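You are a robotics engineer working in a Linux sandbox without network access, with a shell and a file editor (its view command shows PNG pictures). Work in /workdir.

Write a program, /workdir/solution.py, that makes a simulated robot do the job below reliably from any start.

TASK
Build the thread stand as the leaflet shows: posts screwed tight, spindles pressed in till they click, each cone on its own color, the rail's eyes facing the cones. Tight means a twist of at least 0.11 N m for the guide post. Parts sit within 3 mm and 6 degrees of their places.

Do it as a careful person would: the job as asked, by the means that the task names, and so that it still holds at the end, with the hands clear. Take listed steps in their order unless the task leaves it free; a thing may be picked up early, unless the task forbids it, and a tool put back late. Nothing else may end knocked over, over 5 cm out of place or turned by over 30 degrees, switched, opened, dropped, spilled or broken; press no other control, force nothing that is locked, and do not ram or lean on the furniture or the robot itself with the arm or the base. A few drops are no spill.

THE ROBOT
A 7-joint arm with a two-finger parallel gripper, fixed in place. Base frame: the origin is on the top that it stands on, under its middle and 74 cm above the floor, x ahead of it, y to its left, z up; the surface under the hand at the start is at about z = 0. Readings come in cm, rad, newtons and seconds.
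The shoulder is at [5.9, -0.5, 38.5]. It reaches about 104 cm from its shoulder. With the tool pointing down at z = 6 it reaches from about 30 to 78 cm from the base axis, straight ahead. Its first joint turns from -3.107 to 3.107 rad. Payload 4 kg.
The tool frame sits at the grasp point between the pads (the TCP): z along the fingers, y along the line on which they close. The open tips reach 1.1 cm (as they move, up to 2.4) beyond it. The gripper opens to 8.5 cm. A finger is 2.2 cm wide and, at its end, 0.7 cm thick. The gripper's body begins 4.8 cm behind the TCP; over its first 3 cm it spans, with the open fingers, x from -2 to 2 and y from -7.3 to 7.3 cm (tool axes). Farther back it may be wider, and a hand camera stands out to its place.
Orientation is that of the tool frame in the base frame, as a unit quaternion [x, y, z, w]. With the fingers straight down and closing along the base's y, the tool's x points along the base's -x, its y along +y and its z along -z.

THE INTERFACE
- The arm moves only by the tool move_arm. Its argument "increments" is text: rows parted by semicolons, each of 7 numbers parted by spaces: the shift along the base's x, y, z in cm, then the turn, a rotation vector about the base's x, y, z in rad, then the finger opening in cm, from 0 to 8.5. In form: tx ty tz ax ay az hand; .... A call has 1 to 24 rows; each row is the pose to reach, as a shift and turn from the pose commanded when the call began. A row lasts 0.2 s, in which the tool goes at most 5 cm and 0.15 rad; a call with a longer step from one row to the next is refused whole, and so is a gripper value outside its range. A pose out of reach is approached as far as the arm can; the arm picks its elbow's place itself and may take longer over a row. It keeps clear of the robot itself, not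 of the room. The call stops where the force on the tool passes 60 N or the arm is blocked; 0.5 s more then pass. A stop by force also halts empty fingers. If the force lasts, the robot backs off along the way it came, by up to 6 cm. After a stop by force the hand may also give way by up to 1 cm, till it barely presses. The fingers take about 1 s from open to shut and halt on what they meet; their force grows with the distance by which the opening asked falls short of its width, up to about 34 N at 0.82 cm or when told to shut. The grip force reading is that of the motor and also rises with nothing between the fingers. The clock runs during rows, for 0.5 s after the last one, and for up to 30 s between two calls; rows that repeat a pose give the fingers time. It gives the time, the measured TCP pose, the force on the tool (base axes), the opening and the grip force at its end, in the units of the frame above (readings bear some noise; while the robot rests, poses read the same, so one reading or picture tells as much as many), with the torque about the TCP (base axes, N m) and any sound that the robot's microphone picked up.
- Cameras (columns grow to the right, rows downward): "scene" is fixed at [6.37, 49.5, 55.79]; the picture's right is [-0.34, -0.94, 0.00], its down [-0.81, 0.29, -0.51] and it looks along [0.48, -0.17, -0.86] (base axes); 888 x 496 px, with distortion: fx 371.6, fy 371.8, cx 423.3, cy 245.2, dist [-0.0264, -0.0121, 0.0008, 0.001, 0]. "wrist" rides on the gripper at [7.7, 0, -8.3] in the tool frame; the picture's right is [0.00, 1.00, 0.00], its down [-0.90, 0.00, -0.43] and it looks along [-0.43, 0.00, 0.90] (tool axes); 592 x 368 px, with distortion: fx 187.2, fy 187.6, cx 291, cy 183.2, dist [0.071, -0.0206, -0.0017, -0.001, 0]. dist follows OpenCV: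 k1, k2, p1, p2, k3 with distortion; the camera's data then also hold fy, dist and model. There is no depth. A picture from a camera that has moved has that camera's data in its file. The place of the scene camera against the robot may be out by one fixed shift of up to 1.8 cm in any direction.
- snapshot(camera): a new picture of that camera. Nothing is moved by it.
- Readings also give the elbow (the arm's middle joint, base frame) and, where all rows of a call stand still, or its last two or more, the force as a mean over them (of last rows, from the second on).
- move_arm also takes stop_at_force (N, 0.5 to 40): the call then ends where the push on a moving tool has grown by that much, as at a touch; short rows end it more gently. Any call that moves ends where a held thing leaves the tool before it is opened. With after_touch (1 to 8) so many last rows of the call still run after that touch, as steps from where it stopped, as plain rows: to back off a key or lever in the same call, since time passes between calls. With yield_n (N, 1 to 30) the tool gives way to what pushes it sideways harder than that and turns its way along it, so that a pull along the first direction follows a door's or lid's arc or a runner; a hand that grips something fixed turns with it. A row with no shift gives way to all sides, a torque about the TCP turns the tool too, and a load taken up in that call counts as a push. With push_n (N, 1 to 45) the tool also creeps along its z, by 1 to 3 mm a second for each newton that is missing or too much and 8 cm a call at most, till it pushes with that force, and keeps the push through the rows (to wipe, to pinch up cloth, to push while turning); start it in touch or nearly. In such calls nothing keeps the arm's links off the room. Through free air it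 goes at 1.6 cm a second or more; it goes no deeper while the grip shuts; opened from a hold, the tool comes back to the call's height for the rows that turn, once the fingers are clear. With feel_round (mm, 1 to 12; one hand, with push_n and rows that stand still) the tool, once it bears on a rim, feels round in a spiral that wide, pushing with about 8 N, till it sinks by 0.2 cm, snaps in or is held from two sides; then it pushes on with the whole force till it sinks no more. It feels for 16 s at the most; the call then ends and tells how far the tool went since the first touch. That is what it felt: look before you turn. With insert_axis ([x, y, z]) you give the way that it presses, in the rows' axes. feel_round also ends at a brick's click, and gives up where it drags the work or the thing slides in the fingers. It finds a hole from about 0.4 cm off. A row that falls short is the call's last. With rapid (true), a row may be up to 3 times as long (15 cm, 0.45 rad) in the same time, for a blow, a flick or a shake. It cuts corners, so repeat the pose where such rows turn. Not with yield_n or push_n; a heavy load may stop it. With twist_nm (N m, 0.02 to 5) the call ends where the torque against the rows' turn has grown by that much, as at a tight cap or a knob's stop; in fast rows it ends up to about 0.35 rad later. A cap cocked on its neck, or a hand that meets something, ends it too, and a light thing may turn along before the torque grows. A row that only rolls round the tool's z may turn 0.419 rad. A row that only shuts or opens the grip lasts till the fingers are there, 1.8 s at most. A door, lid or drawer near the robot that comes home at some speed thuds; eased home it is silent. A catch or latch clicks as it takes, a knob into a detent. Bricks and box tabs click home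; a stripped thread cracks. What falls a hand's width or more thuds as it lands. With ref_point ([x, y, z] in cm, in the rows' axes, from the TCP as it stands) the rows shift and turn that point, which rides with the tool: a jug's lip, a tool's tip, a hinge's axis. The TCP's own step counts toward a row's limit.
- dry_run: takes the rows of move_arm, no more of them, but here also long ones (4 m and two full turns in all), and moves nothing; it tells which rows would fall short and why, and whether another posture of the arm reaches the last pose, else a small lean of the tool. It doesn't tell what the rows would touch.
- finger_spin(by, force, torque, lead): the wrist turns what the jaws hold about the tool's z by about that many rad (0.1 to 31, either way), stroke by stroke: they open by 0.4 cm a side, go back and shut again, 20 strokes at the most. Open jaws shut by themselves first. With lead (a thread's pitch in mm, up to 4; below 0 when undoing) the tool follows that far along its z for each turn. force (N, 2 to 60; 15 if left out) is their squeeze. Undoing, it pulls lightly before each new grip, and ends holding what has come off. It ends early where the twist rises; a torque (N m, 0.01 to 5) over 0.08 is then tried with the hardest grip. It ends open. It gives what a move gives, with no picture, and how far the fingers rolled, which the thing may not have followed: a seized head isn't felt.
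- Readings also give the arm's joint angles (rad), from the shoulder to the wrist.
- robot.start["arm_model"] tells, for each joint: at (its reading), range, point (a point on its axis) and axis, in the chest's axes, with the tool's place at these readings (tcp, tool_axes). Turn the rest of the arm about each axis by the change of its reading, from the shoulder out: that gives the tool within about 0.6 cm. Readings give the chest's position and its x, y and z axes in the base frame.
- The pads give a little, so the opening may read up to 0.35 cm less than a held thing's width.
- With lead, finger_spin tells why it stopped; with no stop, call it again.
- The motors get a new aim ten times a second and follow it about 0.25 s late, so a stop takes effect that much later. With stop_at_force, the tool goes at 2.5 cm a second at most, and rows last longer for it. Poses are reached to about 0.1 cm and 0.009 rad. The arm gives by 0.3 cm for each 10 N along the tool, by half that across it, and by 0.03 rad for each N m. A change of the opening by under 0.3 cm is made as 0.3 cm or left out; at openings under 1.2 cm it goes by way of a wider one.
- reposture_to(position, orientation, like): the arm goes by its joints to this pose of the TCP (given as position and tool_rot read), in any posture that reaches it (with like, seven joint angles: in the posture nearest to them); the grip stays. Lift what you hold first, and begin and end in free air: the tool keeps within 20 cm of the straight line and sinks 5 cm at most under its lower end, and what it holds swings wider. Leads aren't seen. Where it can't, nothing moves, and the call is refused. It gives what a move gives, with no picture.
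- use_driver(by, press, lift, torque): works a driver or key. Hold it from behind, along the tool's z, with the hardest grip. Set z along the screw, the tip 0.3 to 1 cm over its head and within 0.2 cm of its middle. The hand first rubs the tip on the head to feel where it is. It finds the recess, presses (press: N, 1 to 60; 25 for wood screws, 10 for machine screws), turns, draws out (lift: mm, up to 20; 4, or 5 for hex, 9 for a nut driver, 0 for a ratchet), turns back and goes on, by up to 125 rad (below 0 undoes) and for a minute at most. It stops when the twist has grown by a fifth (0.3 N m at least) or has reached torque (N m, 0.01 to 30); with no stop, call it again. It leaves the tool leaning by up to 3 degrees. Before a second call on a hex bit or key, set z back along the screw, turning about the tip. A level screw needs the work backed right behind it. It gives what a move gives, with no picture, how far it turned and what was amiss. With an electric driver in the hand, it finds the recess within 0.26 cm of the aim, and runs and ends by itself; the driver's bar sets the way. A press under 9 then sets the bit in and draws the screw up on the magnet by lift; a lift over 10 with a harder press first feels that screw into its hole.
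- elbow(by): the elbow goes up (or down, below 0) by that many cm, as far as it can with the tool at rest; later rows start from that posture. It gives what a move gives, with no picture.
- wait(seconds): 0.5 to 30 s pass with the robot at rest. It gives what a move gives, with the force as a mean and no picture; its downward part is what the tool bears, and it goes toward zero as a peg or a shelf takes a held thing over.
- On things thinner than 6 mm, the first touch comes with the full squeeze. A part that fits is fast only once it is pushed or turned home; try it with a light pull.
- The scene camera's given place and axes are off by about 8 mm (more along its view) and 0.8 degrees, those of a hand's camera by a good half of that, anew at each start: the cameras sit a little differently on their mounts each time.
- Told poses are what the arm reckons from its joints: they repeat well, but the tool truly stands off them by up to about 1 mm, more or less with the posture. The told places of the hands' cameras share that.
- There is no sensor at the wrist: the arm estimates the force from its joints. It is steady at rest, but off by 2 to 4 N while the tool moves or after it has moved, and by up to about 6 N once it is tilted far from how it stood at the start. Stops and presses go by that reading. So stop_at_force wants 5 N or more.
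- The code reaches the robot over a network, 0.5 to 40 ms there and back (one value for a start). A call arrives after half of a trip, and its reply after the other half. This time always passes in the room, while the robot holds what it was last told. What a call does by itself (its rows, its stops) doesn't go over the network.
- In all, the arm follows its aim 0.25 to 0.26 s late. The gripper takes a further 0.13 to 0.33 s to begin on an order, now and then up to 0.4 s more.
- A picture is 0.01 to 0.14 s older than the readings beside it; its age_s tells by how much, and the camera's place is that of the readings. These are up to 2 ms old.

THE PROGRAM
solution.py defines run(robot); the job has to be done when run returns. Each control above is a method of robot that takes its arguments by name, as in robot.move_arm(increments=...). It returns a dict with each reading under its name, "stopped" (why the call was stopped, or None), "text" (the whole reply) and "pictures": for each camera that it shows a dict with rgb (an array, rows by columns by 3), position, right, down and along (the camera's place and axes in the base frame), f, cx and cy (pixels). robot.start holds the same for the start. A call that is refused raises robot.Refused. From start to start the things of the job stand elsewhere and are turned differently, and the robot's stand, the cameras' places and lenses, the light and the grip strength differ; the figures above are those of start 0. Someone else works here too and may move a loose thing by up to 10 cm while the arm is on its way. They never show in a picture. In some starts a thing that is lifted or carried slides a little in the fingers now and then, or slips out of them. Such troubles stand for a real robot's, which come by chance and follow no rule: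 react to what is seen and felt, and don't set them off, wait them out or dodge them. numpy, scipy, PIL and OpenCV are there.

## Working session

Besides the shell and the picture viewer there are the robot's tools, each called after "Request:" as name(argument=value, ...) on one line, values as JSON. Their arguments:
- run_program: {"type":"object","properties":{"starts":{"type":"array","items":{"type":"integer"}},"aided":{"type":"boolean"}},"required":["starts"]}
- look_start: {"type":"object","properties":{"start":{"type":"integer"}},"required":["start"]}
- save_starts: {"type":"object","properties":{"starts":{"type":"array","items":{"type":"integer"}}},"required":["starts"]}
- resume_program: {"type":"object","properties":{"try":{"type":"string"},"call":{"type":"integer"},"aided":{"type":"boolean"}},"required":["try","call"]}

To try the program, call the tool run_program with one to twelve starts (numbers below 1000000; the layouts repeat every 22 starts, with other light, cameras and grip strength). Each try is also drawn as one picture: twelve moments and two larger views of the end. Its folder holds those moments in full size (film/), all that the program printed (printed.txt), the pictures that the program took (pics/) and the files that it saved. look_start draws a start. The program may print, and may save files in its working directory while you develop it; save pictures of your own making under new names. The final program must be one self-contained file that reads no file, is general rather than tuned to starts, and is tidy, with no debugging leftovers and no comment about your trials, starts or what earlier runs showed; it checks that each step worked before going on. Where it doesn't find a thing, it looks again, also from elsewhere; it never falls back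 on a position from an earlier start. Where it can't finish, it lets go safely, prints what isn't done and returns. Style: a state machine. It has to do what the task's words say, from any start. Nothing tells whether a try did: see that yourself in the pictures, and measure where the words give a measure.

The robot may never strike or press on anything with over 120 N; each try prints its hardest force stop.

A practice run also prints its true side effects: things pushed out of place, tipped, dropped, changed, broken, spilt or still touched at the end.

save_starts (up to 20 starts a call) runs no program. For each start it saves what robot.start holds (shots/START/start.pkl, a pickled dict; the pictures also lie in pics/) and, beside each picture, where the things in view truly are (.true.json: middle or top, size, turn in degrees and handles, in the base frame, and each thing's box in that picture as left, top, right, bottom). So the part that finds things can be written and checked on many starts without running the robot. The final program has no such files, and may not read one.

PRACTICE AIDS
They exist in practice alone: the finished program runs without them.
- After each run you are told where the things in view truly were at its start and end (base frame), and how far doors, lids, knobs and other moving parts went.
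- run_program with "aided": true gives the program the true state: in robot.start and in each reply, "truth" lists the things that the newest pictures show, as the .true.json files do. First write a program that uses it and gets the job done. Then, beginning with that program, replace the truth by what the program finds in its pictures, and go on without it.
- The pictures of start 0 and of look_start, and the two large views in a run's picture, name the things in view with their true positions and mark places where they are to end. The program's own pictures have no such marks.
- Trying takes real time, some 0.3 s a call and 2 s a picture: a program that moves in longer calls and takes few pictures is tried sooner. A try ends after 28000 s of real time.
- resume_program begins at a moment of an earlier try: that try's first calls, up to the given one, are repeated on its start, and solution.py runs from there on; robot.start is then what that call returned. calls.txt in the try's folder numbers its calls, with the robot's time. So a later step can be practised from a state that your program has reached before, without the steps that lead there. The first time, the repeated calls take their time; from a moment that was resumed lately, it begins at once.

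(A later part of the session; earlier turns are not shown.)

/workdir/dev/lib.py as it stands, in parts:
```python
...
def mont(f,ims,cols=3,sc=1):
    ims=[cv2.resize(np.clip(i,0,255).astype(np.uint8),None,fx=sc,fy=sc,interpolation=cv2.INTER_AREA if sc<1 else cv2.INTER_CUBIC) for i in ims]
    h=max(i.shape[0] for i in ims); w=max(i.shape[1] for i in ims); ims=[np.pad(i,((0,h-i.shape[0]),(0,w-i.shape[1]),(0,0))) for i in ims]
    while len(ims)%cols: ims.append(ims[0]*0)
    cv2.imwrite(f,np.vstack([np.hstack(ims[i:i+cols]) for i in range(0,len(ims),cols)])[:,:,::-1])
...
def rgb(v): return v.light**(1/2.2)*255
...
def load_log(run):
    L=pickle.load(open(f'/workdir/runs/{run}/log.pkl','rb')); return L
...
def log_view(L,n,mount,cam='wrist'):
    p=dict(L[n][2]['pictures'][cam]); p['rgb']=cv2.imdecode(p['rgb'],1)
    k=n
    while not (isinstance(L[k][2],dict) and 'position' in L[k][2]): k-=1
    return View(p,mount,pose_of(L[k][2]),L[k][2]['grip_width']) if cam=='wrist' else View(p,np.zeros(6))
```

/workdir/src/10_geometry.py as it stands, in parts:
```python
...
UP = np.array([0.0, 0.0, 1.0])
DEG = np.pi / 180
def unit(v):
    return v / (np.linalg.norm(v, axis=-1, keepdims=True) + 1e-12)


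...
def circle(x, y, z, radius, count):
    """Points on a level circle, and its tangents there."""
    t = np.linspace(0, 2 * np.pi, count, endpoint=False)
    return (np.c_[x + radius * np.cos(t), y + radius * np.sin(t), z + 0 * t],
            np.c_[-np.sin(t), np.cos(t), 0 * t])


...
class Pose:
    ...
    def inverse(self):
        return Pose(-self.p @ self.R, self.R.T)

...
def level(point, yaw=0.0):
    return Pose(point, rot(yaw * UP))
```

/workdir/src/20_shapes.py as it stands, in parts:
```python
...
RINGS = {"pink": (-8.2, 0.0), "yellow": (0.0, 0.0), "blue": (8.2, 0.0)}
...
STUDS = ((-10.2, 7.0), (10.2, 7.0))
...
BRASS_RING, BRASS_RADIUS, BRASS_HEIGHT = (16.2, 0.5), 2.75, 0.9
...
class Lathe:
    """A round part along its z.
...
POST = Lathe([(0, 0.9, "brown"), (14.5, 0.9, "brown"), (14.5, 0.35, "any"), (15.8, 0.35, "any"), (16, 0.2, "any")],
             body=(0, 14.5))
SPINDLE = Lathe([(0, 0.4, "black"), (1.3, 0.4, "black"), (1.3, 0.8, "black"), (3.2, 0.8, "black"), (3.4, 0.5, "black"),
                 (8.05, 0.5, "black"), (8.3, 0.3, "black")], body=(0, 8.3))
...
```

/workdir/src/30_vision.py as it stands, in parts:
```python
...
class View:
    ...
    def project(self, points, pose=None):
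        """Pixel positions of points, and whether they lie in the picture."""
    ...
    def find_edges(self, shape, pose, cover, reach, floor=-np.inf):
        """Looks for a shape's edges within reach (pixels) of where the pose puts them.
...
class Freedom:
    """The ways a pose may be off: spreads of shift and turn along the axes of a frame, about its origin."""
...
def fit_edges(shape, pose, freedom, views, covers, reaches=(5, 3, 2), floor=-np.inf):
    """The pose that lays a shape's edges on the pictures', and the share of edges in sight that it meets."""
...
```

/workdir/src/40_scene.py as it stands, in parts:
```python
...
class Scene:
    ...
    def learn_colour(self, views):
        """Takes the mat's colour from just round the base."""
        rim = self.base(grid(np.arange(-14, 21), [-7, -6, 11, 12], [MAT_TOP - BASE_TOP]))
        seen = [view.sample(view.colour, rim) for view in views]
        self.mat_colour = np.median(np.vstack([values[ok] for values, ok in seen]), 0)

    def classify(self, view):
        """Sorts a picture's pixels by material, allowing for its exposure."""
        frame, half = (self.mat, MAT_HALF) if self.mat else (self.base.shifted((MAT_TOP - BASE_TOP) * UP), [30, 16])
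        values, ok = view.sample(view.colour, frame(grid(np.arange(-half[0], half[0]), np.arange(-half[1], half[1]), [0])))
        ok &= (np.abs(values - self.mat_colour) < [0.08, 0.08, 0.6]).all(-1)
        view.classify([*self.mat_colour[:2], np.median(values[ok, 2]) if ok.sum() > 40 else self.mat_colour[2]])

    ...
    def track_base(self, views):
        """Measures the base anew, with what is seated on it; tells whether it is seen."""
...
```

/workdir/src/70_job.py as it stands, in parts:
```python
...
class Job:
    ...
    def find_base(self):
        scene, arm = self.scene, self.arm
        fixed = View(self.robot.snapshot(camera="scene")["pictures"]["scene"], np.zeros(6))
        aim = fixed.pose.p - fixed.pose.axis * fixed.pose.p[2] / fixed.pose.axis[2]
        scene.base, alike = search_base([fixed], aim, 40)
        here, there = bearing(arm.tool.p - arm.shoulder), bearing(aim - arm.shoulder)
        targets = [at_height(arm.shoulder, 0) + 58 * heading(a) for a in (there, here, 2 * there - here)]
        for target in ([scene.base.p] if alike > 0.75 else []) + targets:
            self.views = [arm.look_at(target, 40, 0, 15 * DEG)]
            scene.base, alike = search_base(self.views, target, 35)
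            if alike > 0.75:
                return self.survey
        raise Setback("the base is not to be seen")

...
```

View /workdir/v/a.png

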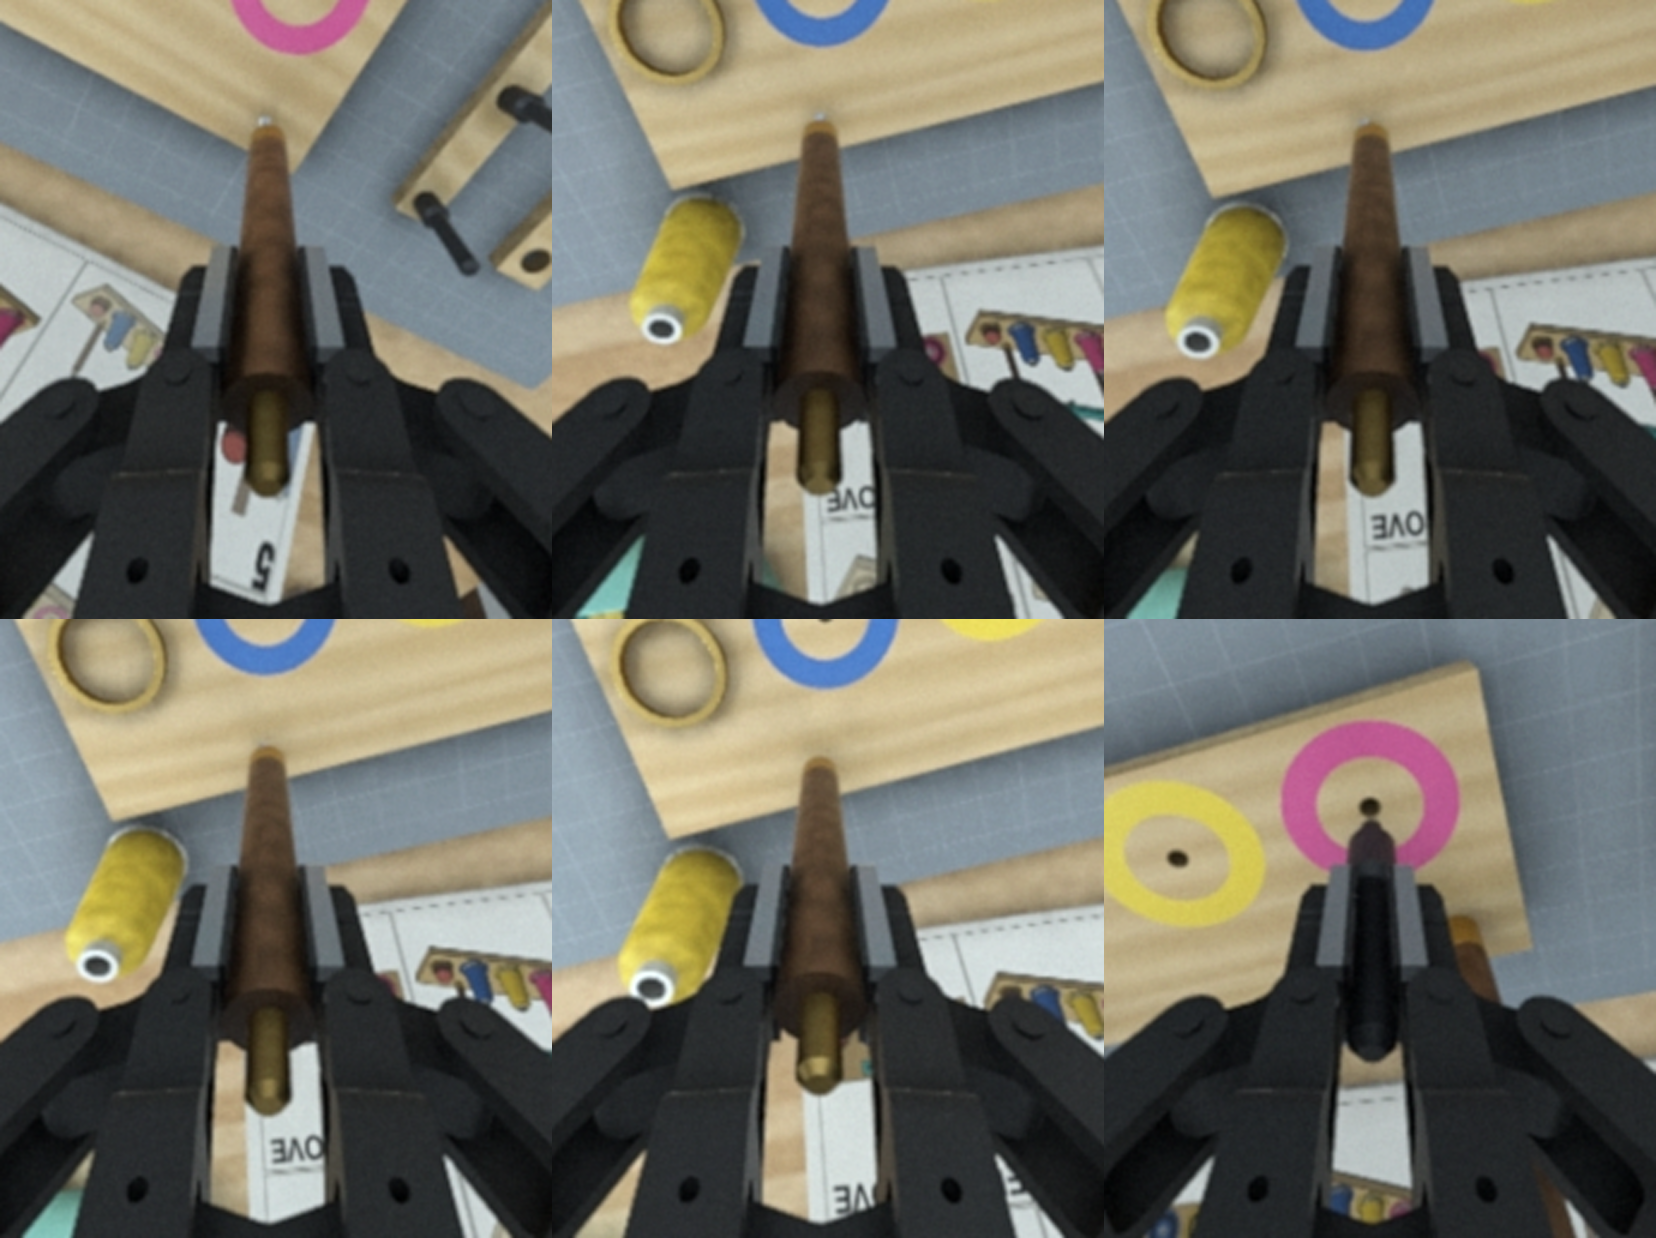

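```bash
cd /workdir; cat > /tmp/a2.py <<'EOF'
exec(open('/workdir/dev/lib.py').read())
L=load_log('015_start8')
mount=np.array([0.03,-0.38,0.27,-0.0052,-0.0011,-0.0035])
S=Scene(); S.mount=mount; S.base=level([36.96,44.68,3.95],135.55*DEG)
vs=[log_view(L,n,mount) for n in (9,13,18,22)]; S.learn_colour(vs)
S.base=level([35.53,44.68,3.95],136.88*DEG)
ims=[]
for n in (241,245,268,272,298,302,325,329):
    v=log_view(L,n,mount); S.classify(v); ims.append(rgb(v))
mont('v/a.png',ims,3,1)
EOF
OMP_NUM_THREADS=1 python3 /tmp/a2.py
```

```text
(no output)
```

View /workdir/v/a.png

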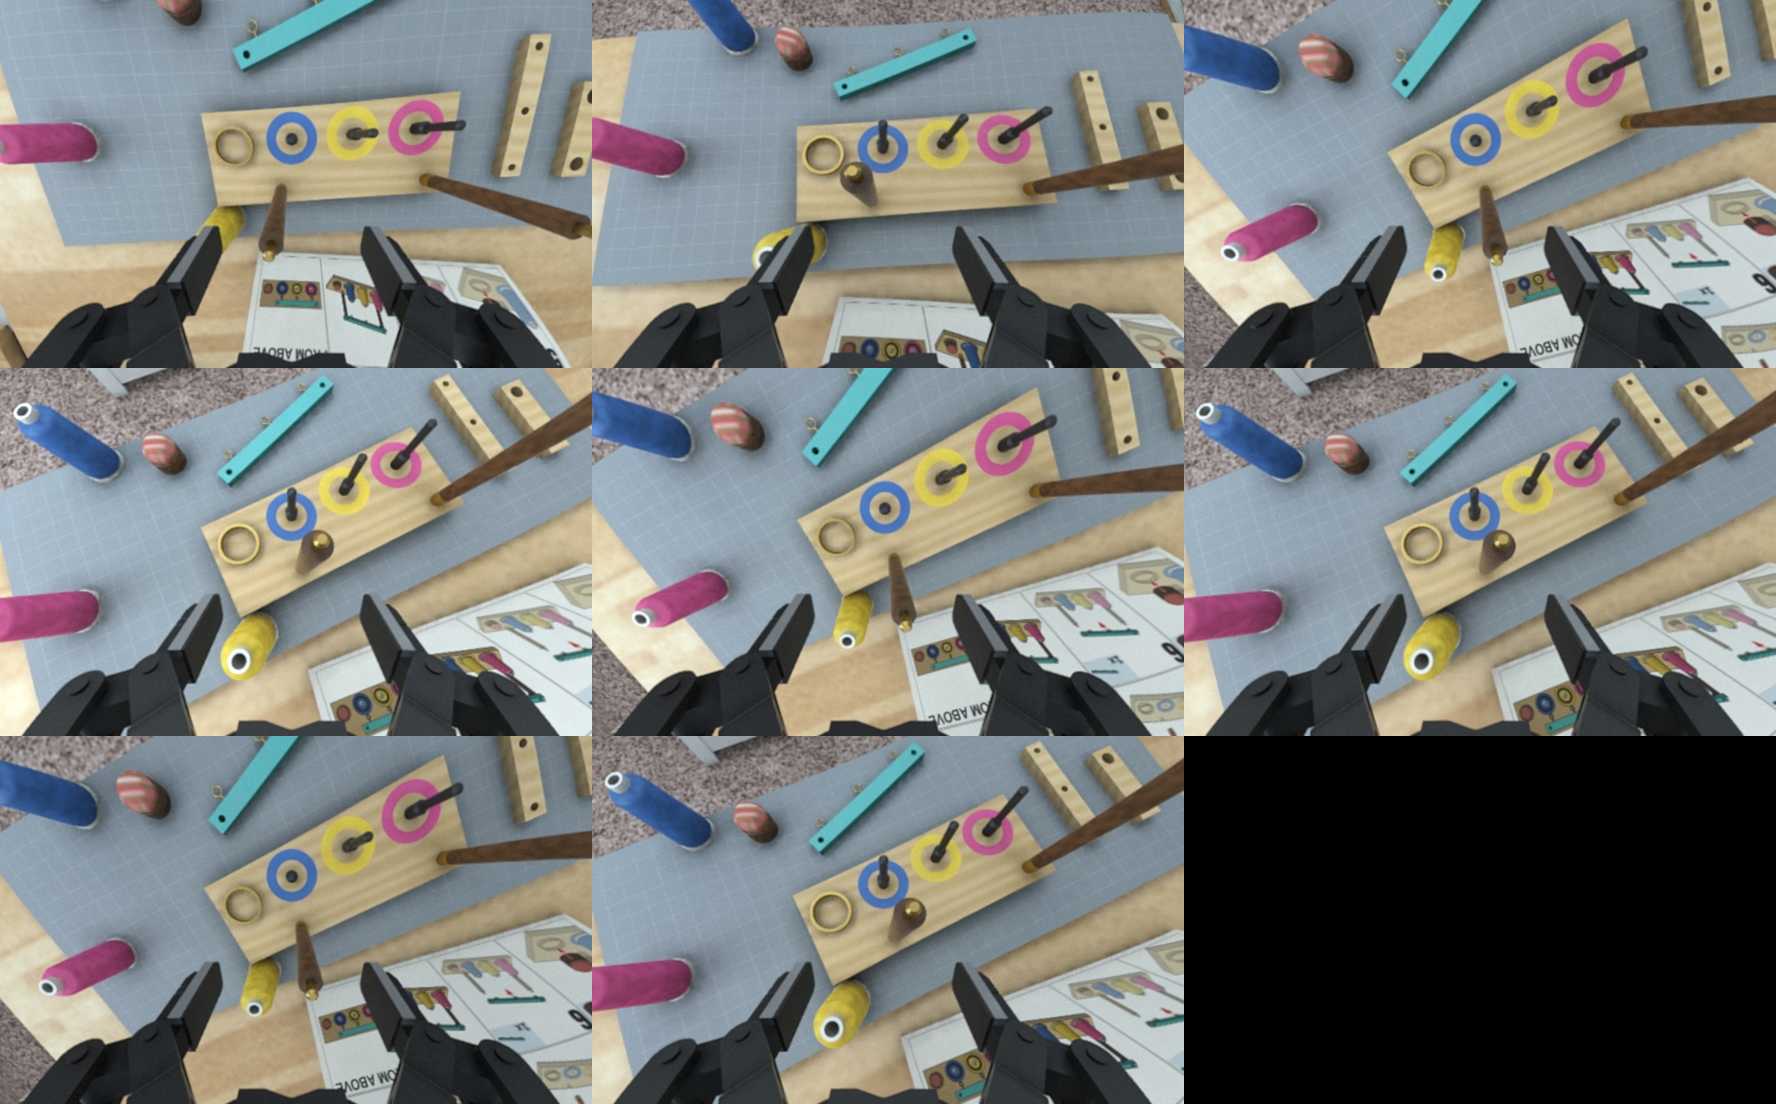

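```bash
cd /workdir; cat > /tmp/a3.py <<'EOF'
exec(open('/workdir/dev/lib.py').read())
L=load_log('015_start8')
mount=np.array([0.03,-0.38,0.27,-0.0052,-0.0011,-0.0035])
S=Scene(); S.mount=mount; S.base=level([36.96,44.68,3.95],135.55*DEG)
vs=[log_view(L,n,mount) for n in (9,13,18,22)]; S.learn_colour(vs)
S.base=level([35.53,44.68,3.95],136.88*DEG)
def crop(v,P,rings,sc=12,half=16):
    c=v.project(np.array([P],float))[0][0]; lo=np.maximum(c-half,0).astype(int)
    im=rgb(v)[lo[1]:lo[1]+2*half,lo[0]:lo[0]+2*half]; im=cv2.resize(im,None,fx=sc,fy=sc,interpolation=cv2.INTER_CUBIC).clip(0,255).astype(np.uint8)
    for pts in rings:
        for q in v.project(pts)[0]: cv2.circle(im,tuple(((q-lo+.5)*sc).astype(int)),1,(0,255,0),-1)
    return im
ims=[]
for n in (241,245,268,272):
    v=log_view(L,n,mount); S.classify(v); S.track_base([v]); B=S.base
    ims.append(crop(v,B([*STUDS[0],.5]),[B(circle(*STUDS[0],h,.9,30)[0]) for h in (0,1.0)]))
    ims.append(crop(v,B([*STUDS[1],15]),[B(circle(*STUDS[1],h,r,30)[0]) for h,r in ((14.5,.9),(14.5,.35),(15.8,.35))],8,24))
    ims.append(crop(v,B([-8.2,0,2]),[B(circle(-8.2,0,h,r,20)[0]) for h,r in ((0.1,.8),(2,.8),(6.85,.5))],6,32))
    ims.append(crop(v,B([*BRASS_RING,0]),[B(circle(*BRASS_RING,h,r,30)[0]) for h,r in ((0.9,2.75),(0.9,2.3))],6,32))
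mont('v/a.png',ims,4,1)
EOF
OMP_NUM_THREADS=1 python3 /tmp/a3.py
```

```text
(no output)
```

View /workdir/v/a.png

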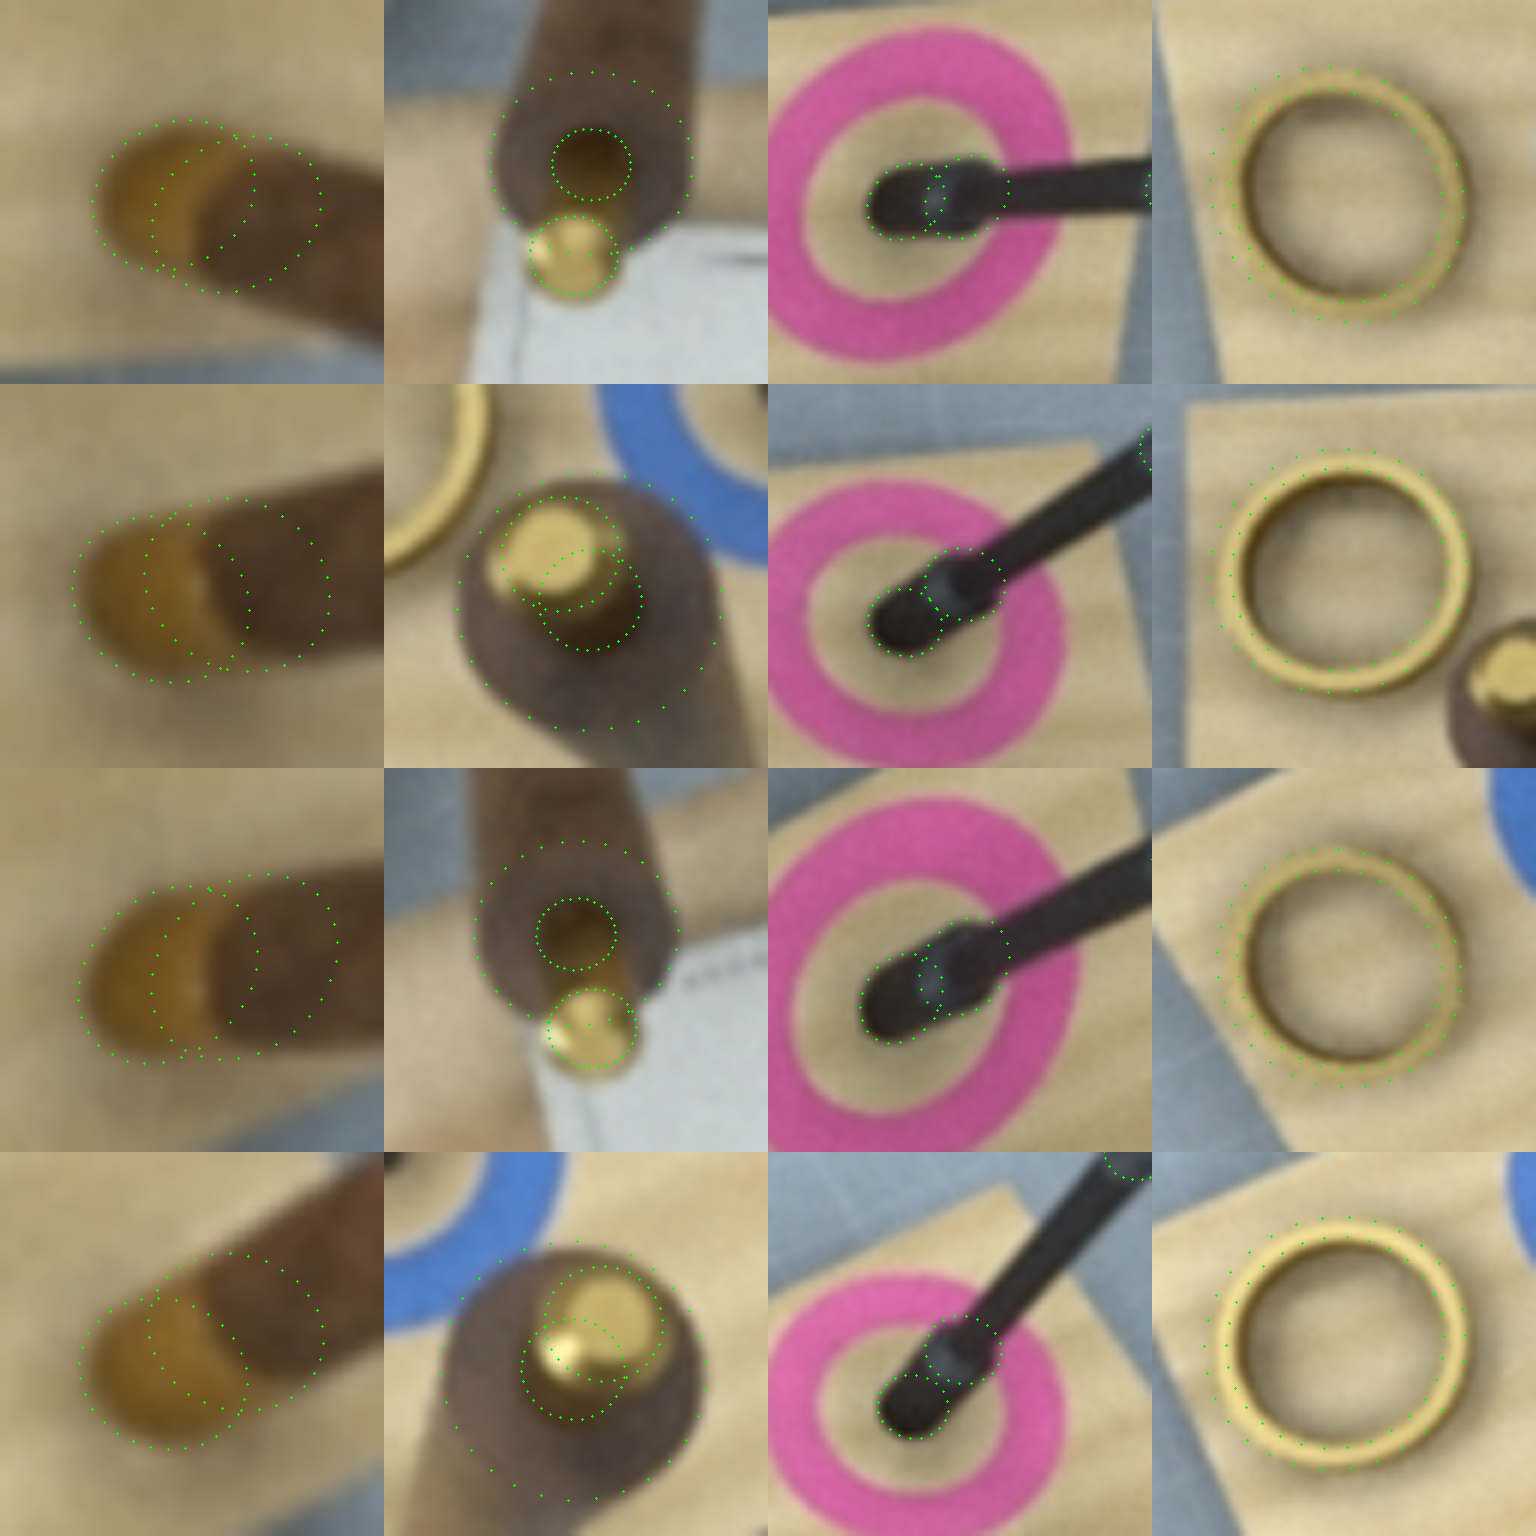

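```bash
cd /workdir; cat > /tmp/a4.py <<'EOF'
exec(open('/workdir/dev/lib.py').read())
L=load_log('015_start8')
mount=np.array([0.03,-0.38,0.27,-0.0052,-0.0011,-0.0035])
S=Scene(); S.mount=mount; S.base=level([36.96,44.68,3.95],135.55*DEG)
vs=[log_view(L,n,mount) for n in (9,13,18,22)]; S.learn_colour(vs)
S.base=level([35.53,44.68,3.95],136.88*DEG)
snaps=[i for i,l in enumerate(L) if l[0]=='snapshot' and i>145][:30]
POST2=Lathe([(0,0.9,'any'),(1.6,0.9,'brown'),(14.5,0.9,'brown'),(14.5,0.4,'any'),(15.85,0.4,'any'),(16,0.25,'any')],body=(1.6,14.5),marks=[(1.6,0.9,0.3,-1,'brown')])
V=[];B=[]
for n in snaps:
    v=log_view(L,n,mount); S.classify(v)
    if S.track_base([v]): V.append(v); B.append(S.base)
# re-express all views in base frame
for v,b in zip(V,B):
    v.pose=b.inverse()@v.pose
for sh,nm in ((POST,'old'),(POST2,'new')):
  for st in STUDS:
    p=Pose([*st,0]); q,met=fit_edges(sh,p,Freedom(p,[.3,.3,.3,.02,.02,0]),V,[v.hand for v in V],(3,2,2))
    print(nm,st,q.p,q(UP*14.5),met)
for c,st in RINGS.items():
    p=Pose([*st,-1.2]); VV=[v for v,n in zip(V,snaps) if n>240]; q,met=fit_edges(SPINDLE,p,Freedom(p,[.3,.3,.3,.02,.02,0]),VV,[v.hand for v in VV],(3,2,2),0.05)
    print(c,st,q(UP*1.2),q(UP*8.3),met)
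# residual per model height
import collections
for sh,p in ((POST2,Pose([*STUDS[0],0])),(POST2,Pose([*STUDS[1],0])),(SPINDLE,Pose([0,0,-1.2]))):
    p=fit_edges(sh,p,Freedom(p,[.3,.3,0,.02,.02,0]),V,[v.hand for v in V],(3,2,2),0.05 if sh is SPINDLE else -9)[0]
    R=collections.defaultdict(list)
    for v in V[7:]:
        pts,px,nr,_=v.find_edges(sh,p,v.hand,2,0.05 if sh is SPINDLE else -9)
        if not len(pts): continue
        P=p(pts); m=((px-v.project(P)[0])*nr).sum(-1)
        dz=((v.project(P+[0,0,.01])[0]-v.project(P)[0])*nr).sum(-1)/.01
        dr=((v.project(P+.01*unit(pts*[1,1,0]))[0]-v.project(P)[0])*nr).sum(-1)/.01
        for a,b,c,d in zip(pts,m,dz,dr): R[(round(a[2],1) if min(abs(a[2]-sh.h))<.01 else 'side',round(np.hypot(*a[:2]),2))].append((b,c,d))
    for k,r in R.items():
        r=np.array(r)
        if len(r)>10:
            x=least_squares(lambda x: np.r_[r[:,0]-r[:,1:]@x,0.5*x],[0,0],loss='cauchy',f_scale=.3).x
            print(k,len(r),'dz,dr',x,'mean px',r[:,0].mean().round(2))
    print()
class Ring:
    def __init__(s,r,h): s.r=r; s.h=h
    def edges(s,eye):
        p,t=circle(0,0,s.h,s.r,40); return p,t,unit(p*[1,1,0]),np.array(['any']*40)
for r in (2.3,2.7):
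    p=Pose([*BRASS_RING,0]); q,met=fit_edges(Ring(r,.9),p,Freedom(p,[.3,.3,.3,0,0,0]),V,[v.hand for v in V],(1.5,1.5)); print(r,q.p,met)
EOF
OMP_NUM_THREADS=1 python3 /tmp/a4.py
```

```text
old (-10.2, 7.0) [-10.213   7.011   0.013] [-10.26    7.036  14.513] 0.7096114519427403
old (10.2, 7.0) [10.199  7.029  0.095] [10.228  7.057 14.595] 0.8679867986798679
new (-10.2, 7.0) [-10.222   7.005   0.028] [-10.25    7.039  14.528] 0.9754631947921882
new (10.2, 7.0) [10.214  7.034  0.022] [10.212  7.041 14.522] 0.9224290780141844
pink (-8.2, 0.0) [-8.225  0.006 -0.102] [-8.195  0.009  6.998] 0.9947916666666666
yellow (0.0, 0.0) [ 0.001 -0.001 -0.107] [0.007 0.019 6.993] 0.9755501222493888
blue (8.2, 0.0) [ 8.212 -0.003 -0.104] [8.223 0.03  6.996] 1.0
('side', np.float64(0.9)) 1000 dz,dr [-0.042 -0.008] mean px -0.12
(np.float64(0.0), np.float64(0.9)) 337 dz,dr [0.016 0.008] mean px 0.01
(np.float64(1.6), np.float64(0.9)) 311 dz,dr [ 0.025 -0.006] mean px -0.06

('side', np.float64(0.9)) 972 dz,dr [ 6.012 -0.01 ] mean px -0.15
(np.float64(0.0), np.float64(0.9)) 271 dz,dr [-0.054 -0.023] mean px -0.08
(np.float64(1.6), np.float64(0.9)) 236 dz,dr [-0.006  0.017] mean px 0.29
('side', np.float64(0.4)) 14 dz,dr [0.018 0.004] mean px 0.05
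(np.float64(14.5), np.float64(0.9)) 221 dz,dr [0.01  0.002] mean px 0.08
(np.float64(15.9), np.float64(0.4)) 146 dz,dr [0.03  0.005] mean px 0.22

('side', np.float64(0.8)) 220 dz,dr [ 0.233 -0.011] mean px -0.1
('side', np.float64(0.5)) 306 dz,dr [ 4.475 -0.009] mean px -0.1
(np.float64(1.3), np.float64(0.8)) 270 dz,dr [-0.137 -0.015] mean px 0.08
(np.float64(3.2), np.float64(0.8)) 212 dz,dr [-0.01  -0.002] mean px -0.03
(np.float64(8.1), np.float64(0.5)) 359 dz,dr [-0.068  0.003] mean px -0.29
(np.float64(8.3), np.float64(0.3)) 43 dz,dr [-0.178  0.05 ] mean px -0.89

2.3 [16.146  0.502 -0.164] 0.9617097061442564
2.7 [16.168  0.518 -0.137] 0.8207885304659498
```

```bash
cd /workdir; for r in 007 008 009 010; do echo "--- $r"; grep -v "^ *$" runs/${r}_start5/printed.txt | cut -c1-170 | head -42; done
```

```text
--- 007
0 0 0 0 0 0 0 | [ 0.   -0.01 -0.02] [0.    0.    0.003] -1.2
0 0 0 0 0 0 0 | [0. 0. 0.] [0. 0. 0.] -1.2
0.001 0 0 0 0 0 0 | [0. 0. 0.] [0. 0. 0.] -1.3
0.001 0 0 0 0 0 0 | [0. 0. 0.] [0. 0. 0.] -1.2
0.01 0 0 0 0 0 0 | [0. 0. 0.] [0. 0. 0.] -1.2
0.01 0 0 0 0 0 0 | [ 0.08  0.06 -0.05] [0. 0. 0.] -1.2
0.01 0 0 0 0 0 0 | [0.   0.01 0.01] [0. 0. 0.] -1.2
0.03 0 0 0 0 0 0 | [0. 0. 0.] [0. 0. 0.] -1.2
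0.03 0 0 0 0 0 0 | [0. 0. 0.] [0. 0. 0.] -1.2
0.03 0 0 0 0 0 0 | [ 0.06 -0.12 -0.01] [-0.     0.    -0.002] -1.6
-0.05 0 0 0 0 0 0 | [ 0.02  0.02 -0.01] [ 0.    -0.     0.002] -0.9
-0.05 0 0 0 0 0 0 | [-0.07  0.    0.02] [0. 0. 0.] -0.9
-0.05 0 0 0 0 0 0 | [ 0.    0.   -0.01] [0. 0. 0.] -0.9
0 0 0.2 0 0 0 0;0 0 0 0 0 0 0 | [-0.09  0.02  0.03] [-0.     0.    -0.002] 0.0
0 0 0.2 0 0 0 0;0 0 0 0 0 0 0 | [ 0.02  0.   -0.08] [ 0.    -0.     0.002] 0.6
0 0 0.2 0 0 0 0;0 0 0 0 0 0 0 | [0.01 0.01 0.11] [0. 0. 0.] -0.3
0 0 0 0 0 0.01 0 | [ 0.    0.01 -0.04] [0.    0.    0.009] -0.1
0 0 0 0 0 0.01 0 | [-0.02 -0.01 -0.03] [ 0.    -0.     0.009] -0.4
go err [0.041 0.005 0.   ] [-0.003  0.001  0.005] 35.7 [46.84, 30.31, 18.31] F [0.8, -1.5, -0.6] T [0.24, -0.06, 0.16] w 1.81 36.2  
rel [0, 0, -1.2] 37.3 [46.78, 30.31, 17.87] F [1.5, -1.5, 0.2] T [0.33, 0.14, 0.22] w 1.81 35.7 stopped in row 5: the force on the tool changed by as much as was asked; t
feel 54.8 [46.56, 30.02, 17.08] F [-2.8, 9.6, 4.9] T [0.06, -0.29, 0.17] w 1.81 35.6  {'mean force': [-0.4, -1.09, 6.81], 'the tool went since the first touch': [-0.13, -
wait 55.8 [46.56, 30.02, 17.08] F [-2.9, 9.5, 4.8] T [0.08, -0.3, 0.17] w 1.81 35.4  {'mean force': [-2.82, 9.53, 4.78]}
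--- 008
rel [0, 0, -0.6] 21.8 [46.81, 30.37, 18.03] F [-0.8, -1.7, 0.2] T [0.41, -0.45, 0.45] w 1.81 35.8  
push 23.9 [46.86, 30.37, 17.87] F [-1.7, -1.3, 5.4] T [0.23, -0.23, 0.29] w 1.81 35.9  {'mean force': [-1.5, -1.5, 4.68]}
spin 85.0 [46.67, 30.33, 17.06] F [0.5, -2.0, -0.7] T [0.46, -0.21, 0.13] w 2.65 0.1  {'mean force': [0.37, -1.85, -0.69], 'fingers rolled': 14.992, 'strokes': 6}
[([67.5, 22.0, 9.3], -45.0), ([46.7, 30.2, 12.1], 174.0)]
[([40.4, 43.0, 3.2], 135.0, 0), ([67.5, 22.0, 9.3], -45.0, 0), ([46.7, 30.2, 12.1], 174.0, 0)]
spin 150.5 [46.63, 30.23, 16.92] F [-0.6, -1.6, -0.4] T [0.24, -0.14, 0.0] w 2.76 0.0 the twist at the wrist rose to the torque asked for {'mean force': [-0.63, -1.5, -0.
[([67.5, 22.0, 9.3], -45.0), ([46.7, 30.3, 11.9], -141.0)]
[([40.4, 43.0, 3.2], 135.0, 0), ([67.5, 22.0, 9.3], -45.0, 0), ([46.7, 30.3, 11.9], -141.0, 0)]
--- 009
still 151.9 [46.64, 30.22, 16.95] F [-0.6, -1.5, -0.3] T [0.24, -0.14, -0.01] w 1.76 36.1  {'mean force': [-0.59, -1.52, -0.39]}
    [([40.4, 43.0, 3.2], 135.0, 0), ([46.7, 30.2, 11.9], -141.0, 0)]
tw 0.08 152.7 [46.64, 30.22, 16.94] F [-0.5, -1.5, -0.2] T [0.29, 0.03, -0.07] w 1.76 35.7 stopped in row 2: the torque grew by the amount asked; the commanded pose is no
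-0.497
    [([40.4, 43.0, 3.2], 135.0, 0), ([46.7, 30.2, 11.9], -141.0, 0)]
still 153.8 [46.64, 30.23, 16.94] F [-0.5, -1.6, -0.3] T [0.3, 0.02, 0.02] w 2.84 0.1  {'mean force': [-0.54, -1.58, -0.25]}
w 154.8 [46.64, 30.23, 16.94] F [-0.5, -1.5, -0.3] T [0.3, 0.03, 0.02] w 2.84 0.0  {'mean force': [-0.5, -1.58, -0.28]}
still 156.1 [46.64, 30.23, 16.95] F [-0.5, -1.5, -0.3] T [0.28, 0.02, 0.01] w 1.76 35.8  {'mean force': [-0.48, -1.56, -0.25]}
tw 0.12 157.0 [46.64, 30.22, 16.95] F [-0.4, -1.6, -0.3] T [0.43, -0.34, 0.07] w 1.76 36.1 stopped in row 2: the torque grew by the amount asked; the commanded pose is no
-0.503
    [([40.4, 43.0, 3.2], 135.0, 0), ([46.7, 30.2, 11.9], -142.0, 0)]
still 158.1 [46.65, 30.23, 16.94] F [-0.2, -1.6, -0.3] T [0.42, -0.33, 0.19] w 2.84 0.1  {'mean force': [-0.26, -1.64, -0.27]}
w 159.1 [46.65, 30.23, 16.94] F [-0.2, -1.7, -0.2] T [0.43, -0.35, 0.19] w 2.84 0.0  {'mean force': [-0.21, -1.63, -0.28]}
still 160.4 [46.65, 30.23, 16.95] F [-0.1, -1.6, -0.2] T [0.42, -0.33, 0.18] w 1.76 36.0  {'mean force': [-0.18, -1.64, -0.24]}
tw 0.2 162.1 [46.65, 30.23, 16.94] F [-0.1, -2.0, -0.2] T [0.25, -0.15, 0.22] w 1.76 35.3 stopped in row 4: the torque grew by the amount asked; the commanded pose is now
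-0.541
    [([40.4, 43.0, 3.2], 135.0, 0), ([46.7, 30.3, 11.9], -144.0, 0)]
still 163.2 [46.65, 30.23, 16.94] F [-0.1, -1.9, -0.3] T [0.25, -0.16, 0.2] w 2.84 0.0  {'mean force': [-0.04, -1.92, -0.22]}
w 164.2 [46.65, 30.23, 16.94] F [-0.1, -1.9, -0.2] T [0.24, -0.16, 0.19] w 2.84 0.0  {'mean force': [-0.04, -1.9, -0.21]}
still 165.5 [46.65, 30.23, 16.95] F [0.0, -2.0, -0.1] T [0.25, -0.15, 0.19] w 1.76 35.7  {'mean force': [-0.03, -1.91, -0.2]}
spin 0.2 176.8 [46.66, 30.24, 16.94] F [1.4, -1.3, -0.6] T [0.17, 0.03, -0.06] w 2.65 0.2 the twist at the wrist rose to the torque asked for {'mean force': [1.37, -1.39,
    [([40.4, 43.0, 3.2], 135.0, 0), ([46.7, 30.3, 11.9], -148.0, 0)]
spin 0.3 192.0 [46.7, 30.23, 16.93] F [0.4, -0.1, 0.1] T [0.2, -0.09, 0.04] w 2.65 0.1 the twist at the wrist rose to the torque asked for {'mean force': [0.35, -0.11, 0.
    [([40.4, 43.0, 3.2], 135.0, 0), ([46.7, 30.3, 11.9], -149.0, 0)]
spin 0.45 227.3 [46.59, 30.31, 16.95] F [-1.1, -2.4, -1.1] T [0.35, -0.34, 0.0] w 2.65 0.1 it turns too hard, or the strokes slip, at about 0.37 N m {'mean force': [-1.03
    [([40.4, 43.0, 3.2], 135.0, 0), ([46.7, 30.2, 11.9], -149.0, 0)]
rel [0, 0, 8] 228.7 [46.52, 30.3, 24.94] F [1.0, -3.6, -2.1] T [0.69, -0.27, -0.09] w 3.04 0.0  
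0 0 0.2 0 0 0 3 | [0.   0.03 0.22] [0. 0. 0.] [ 0 -2  0 -4  2  7 -2]
0 0 0.2 0 0 0 3 | [ 0.03 -0.02  0.21] [0. 0. 0.] [ 2 -1  1 -3  1  5 -1]
0 0 0.2 0 0 0 3 | [-0.01 -0.01  0.24] [0. 0. 0.] [ 0 -4  0 -2  2  5  0]
0 0 0.2 0 0 0 3 | [-0.02  0.01  0.1 ] [-0.001  0.003  0.   ] [ 0 -2  2 -2  0  3 -2]
0 0 0.2 0 0 0 3 | [ 0.01 -0.01  0.22] [0. 0. 0.] [ 0 -3  0 -3  2  6  0]
0 0 0.2 0 0 0 3 | [0.01 0.   0.23] [ 0.001 -0.003 -0.   ] [ 0 -2  0 -4  0  5 -2]
0 0 0.2 0 0 0 3 | [-0.02 -0.01  0.21] [0. 0. 0.] [ 2 -3  2 -1  2  5  0]
0 0 0.2 0 0 0 3 | [ 0.   -0.01  0.19] [-0.001  0.003  0.   ] [ 0 -2  0 -4  1  5 -2]
0 0 0.2 0 0 0 3 | [0.05 0.   0.24] [ 0.001 -0.003 -0.   ] [ 0 -4  2 -3  2  7  0]
0 0 0.2 0 0 0 3 | [-0.04  0.01  0.15] [-0.001  0.003  0.   ] [ 0  0  0 -4  0  6 -1]
0.05 0 0 0 0 0 3 | [0.02 0.01 0.04] [0. 0. 0.] [ 0 -1  0  0  0  0  0]
0.05 0 0 0 0 0 3 | [0.1  0.04 0.  ] [0. 0. 0.] [-2  3  0 -3  0  1  0]
0.05 0 0 0 0 0 3 | [ 0.05 -0.12 -0.03] [0. 0. 0.] [-2 -2  0  0  0  0  1]
0.05 0 0 0 0 0 3 | [0.08 0.08 0.02] [0. 0. 0.] [ 0  4  0 -4  0  2  2]
0.05 0 0 0 0 0 3 | [0. 0. 0.] [0. 0. 0.] [0 0 0 0 0 0 0]
--- 010
rel [0, 0, 9] 151.9 [46.65, 30.27, 25.96] F [0.7, -0.5, -1.0] T [0.16, -0.13, 0.21] w 3.04 0.0  
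go err [ 0.   -0.06 -0.04] [ 0.002  0.001 -0.002] 153.4 [54.7, 21.99, 25.96] F [-0.4, -0.3, -0.9] T [0.07, -0.45, -0.05] w 2.56 0.0  
go err [ 0.03 -0.05  0.  ] [ 0.002 -0.006  0.005] 156.0 [54.73, 22.0, 7.1] F [-0.8, 0.1, -1.8] T [-0.09, -0.24, 0.01] w 2.56 0.1  
still 157.3 [54.77, 22.01, 7.23] F [-0.9, -0.5, 0.3] T [0.1, -0.3, 0.11] w 0.99 35.8  {'mean force': [-0.91, -0.17, -0.64]}
rel [0, 0, 4] 158.7 [54.71, 21.96, 11.12] F [-2.0, -0.1, -0.8] T [-0.02, -0.52, -0.09] w 0.99 35.7  
go err [-0.035 -0.1   -0.05 ] [0.008 0.001 0.005] 164.3 [50.33, 36.49, 9.77] F [-0.5, -0.9, 1.2] T [0.21, -0.39, 0.05] w 0.99 36.1  
rel [0, 0, -1.8] 166.8 [50.32, 36.53, 8.55] F [1.1, -0.9, 3.0] T [0.13, 0.07, 0.19] w 0.99 35.6 stopped in row 9: the force on the tool changed by as much as was asked; t
push 10 168.3 [50.33, 36.54, 8.54] F [-0.7, -2.6, 9.8] T [0.05, 0.16, 0.19] w 0.99 35.4  {'mean force': [-0.57, -2.43, 8.97]}
push 20 169.8 [50.35, 36.55, 8.53] F [-3.8, -5.3, 20.1] T [-0.04, 0.28, 0.18] w 0.99 35.6  {'mean force': [-3.41, -4.9, 18.47]}
push 30 171.3 [50.3, 36.58, 8.41] F [-8.0, -7.3, 30.2] T [-0.28, 0.09, -0.15] w 0.99 36.2  {'mean force': [-7.13, -7.09, 28.03], 'heard': 'snap'}
push 40 172.8 [50.3, 36.59, 8.41] F [-11.3, -10.2, 40.5] T [-0.35, 0.17, -0.13] w 0.99 35.7  {'mean force': [-10.84, -9.82, 38.85]}
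    [([40.4, 43.0, 3.2], 135.0, 0), ([65.4, 32.6, 5.6], -45.0, 0), ([60.1, 27.3, 5.6], -45.0, 0), ([50.3, 36.6, 6.8], -47.0, 1)]
still 174.9 [50.26, 36.53, 8.4] F [1.4, -0.3, 1.3] T [0.05, -0.16, -0.01] w 2.44 0.1  {'mean force': [1.24, -0.51, 1.53]}
rel [0, 0, 17] 176.7 [50.35, 36.57, 23.28] F [0.5, -1.1, -2.8] T [0.14, -0.09, -0.01] w 2.44 0.1  
go err [ 0.   -0.03 -0.06] [-0.004  0.005  0.003] 178.2 [60.05, 27.27, 25.94] F [-0.1, 0.0, -0.7] T [-0.14, 0.0, 0.19] w 2.44 0.0  
go err [-0.02  0.   -0.01] [0.006 0.002 0.003] 180.8 [60.03, 27.3, 7.09] F [0.9, -1.2, -1.2] T [0.18, -0.04, -0.01] w 2.44 0.0  
still 182.1 [60.1, 27.32, 7.21] F [1.5, -1.5, 0.9] T [0.24, -0.09, -0.28] w 0.99 35.1  {'mean force': [1.23, -1.34, 0.1]}
rel [0, 0, 4] 183.4 [60.03, 27.27, 11.07] F [-1.1, -0.6, 0.0] T [0.15, -0.48, 0.13] w 0.99 35.9  
go err [-0.065 -0.047  0.01 ] [ 0.    -0.006  0.001] 189.6 [44.43, 42.51, 9.83] F [0.0, -1.9, -0.8] T [0.48, -0.5, 0.15] w 0.99 35.5  
rel [0, 0, -1.8] 190.9 [44.46, 42.55, 9.68] F [0.3, -1.1, 0.6] T [0.22, -0.05, 0.04] w 0.99 35.4 stopped in row 4: the force on the tool changed by as much as was asked; 
push 10 192.4 [44.48, 42.57, 9.68] F [-2.4, -4.3, 11.0] T [0.07, 0.08, 0.03] w 0.99 36.0  {'mean force': [-2.08, -3.81, 9.5]}
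push 20 193.9 [44.64, 42.74, 9.68] F [-3.2, -4.9, 20.1] T [-0.1, -0.06, 0.15] w 0.99 36.0  {'mean force': [-3.62, -5.69, 17.85]}
push 30 195.4 [44.88, 42.98, 9.65] F [-3.2, -6.7, 29.7] T [-0.06, -0.06, 0.18] w 0.99 36.1  {'mean force': [-4.01, -6.77, 27.61]}
push 40 196.9 [45.23, 43.33, 9.57] F [-1.3, -4.3, 38.4] T [0.18, -0.09, 0.13] w 0.99 35.9  {'mean force': [-2.55, -5.82, 36.3]}
    [([40.4, 43.0, 3.2], 134.0, 0), ([65.4, 32.6, 5.6], -45.0, 0), ([45.4, 43.5, 7.9], -45.0, 18), ([50.2, 36.6, 6.8], -47.0, 0)]
still 198.4 [45.28, 43.32, 9.49] F [-0.6, -1.2, -0.6] T [0.15, -0.35, 0.15] w 2.48 0.1  {'mean force': [-0.79, -1.86, -0.25]}
rel [0, 0, 17] 200.1 [44.43, 42.55, 23.77] F [-1.2, -1.9, -2.4] T [0.37, -0.51, -0.14] w 2.48 0.1  
go err [ 0.03 -0.01 -0.03] [-0.001  0.002  0.003] 202.4 [65.43, 32.59, 25.97] F [-0.3, -2.0, 0.1] T [0.28, -0.07, -0.06] w 2.48 0.1  
go err [-0.02 -0.01  0.06] [ 0.003 -0.003  0.003] 204.9 [65.38, 32.59, 8.06] F [1.1, -1.6, -1.1] T [0.32, 0.04, 0.01] w 2.48 0.1  
still 206.4 [65.38, 32.59, 8.06] F [1.2, -1.6, -1.1] T [0.31, 0.04, 0.01] w 0.99 35.7  {'mean force': [1.12, -1.54, -1.13]}
rel [0, 0, 4] 207.8 [65.38, 32.58, 12.07] F [1.7, -2.6, -2.1] T [0.38, 0.21, -0.11] w 0.99 35.4  
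go err [ 0.025  0.026 -0.02 ] [-0.001  0.002 -0.002] 214.6 [38.65, 48.55, 10.7] F [0.4, -0.5, -0.7] T [0.23, -0.04, 0.17] w 0.99 35.8  
rel [0, 0, -1.8] 216.0 [38.68, 48.61, 10.57] F [0.3, -0.3, 0.8] T [0.22, -0.17, 0.22] w 0.99 36.2 stopped in row 4: the force on the tool changed by as much as was asked;
feel 222.0 [38.77, 48.23, 9.25] F [-0.7, -1.3, -0.8] T [0.17, -0.42, 0.15] w 0.99 36.1 stopped in row 2: it sank and bears again, or is held from two sides; the commanded
push 10 223.5 [38.78, 48.24, 9.25] F [-3.8, -5.3, 9.3] T [0.03, -0.33, 0.14] w 0.99 35.9  {'mean force': [-3.89, -5.48, 9.55]}
push 20 225.0 [38.78, 48.25, 9.25] F [-6.4, -9.4, 21.3] T [-0.12, -0.22, 0.16] w 0.99 36.0  {'mean force': [-5.71, -8.56, 18.92]}
push 30 226.5 [38.84, 48.34, 8.94] F [-5.4, -10.9, 26.4] T [0.09, -0.19, 0.15] w 0.99 35.8  {'mean force': [-6.05, -10.65, 25.81]}
push 40 228.0 [39.0, 48.46, 8.4] F [-7.1, -12.6, 39.3] T [-0.11, -0.15, 0.28] w 0.99 35.7  {'mean force': [-6.58, -11.84, 34.5]}
    [([40.4, 43.0, 3.2], 134.0, 0), ([38.8, 48.3, 6.8], -46.0, 0), ([47.7, 46.0, 4.0], -43.0, 126), ([50.2, 36.6, 6.8], -47.0, 0)]
still 229.8 [38.99, 48.45, 8.4] F [-0.3, -1.8, 0.5] T [0.2, -0.26, 0.33] w 2.44 0.0  {'mean force': [-0.37, -1.91, 0.6]}
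rel [0, 0, 17] 231.5 [38.81, 48.25, 22.95] F [1.2, -2.2, -3.5] T [0.34, 0.23, -0.03] w 2.44 0.1  
```

```bash
cd /workdir; cp solution.py /tmp/sol_prev.py; cat > solution.py <<'EOF'
import numpy as np, time
np.set_printoptions(suppress=True, precision=2, linewidth=200)
def run(robot):
    r = robot.start
    def mv(rows, **k):
        t = time.time()
        r = robot.move_arm(increments=';'.join(f'{x:.3f} {y:.3f} {z:.3f} 0 0 0 0' for x, y, z in rows), **k)
        r['real'] = time.time() - t
        return r
    r = mv([(0, 0, -0.7), (-0.05, 0.0, -1.45)])
    print(r['position'], r['real'])
    c = np.array([39.30, 32.53]); cur = np.array(r['position'][:2])
    for i, dy in enumerate(np.arange(-0.2, 0.21, 0.1)):
        for dx in np.arange(-0.2, 0.21, 0.1)[::1 - 2 * (i % 2)]:
            d = c + [dx, dy] - np.array(r['position'][:2]); dz = 18.2 - r['position'][2]
            a = mv([(d[0], d[1], dz)])
            b = mv([(0, 0, -0.25), (0, 0, -0.5), (0, 0, -0.72)])
            r = mv([(0, 0, 0.36), (0, 0, 0.72)])
            print(np.array([dx, dy]), 'above', np.array(a['position']) - [*c, 0], 'down', np.array(b['position']) - [*c, 0], b['contact_force'], 'up', r['position'][2], r['contact_force'][2], 'real', round(a['real'], 1), round(b['real'], 1), b.get('heard') or '')
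    t = time.time(); s = robot.snapshot(camera='wrist'); print('snap', time.time() - t, [(t['name'], t['centre'], t['tilt']) for t in s['truth'] if 'post' in t['name'] or 'base' in t['name']])
EOF
```

```text
(no output)
```

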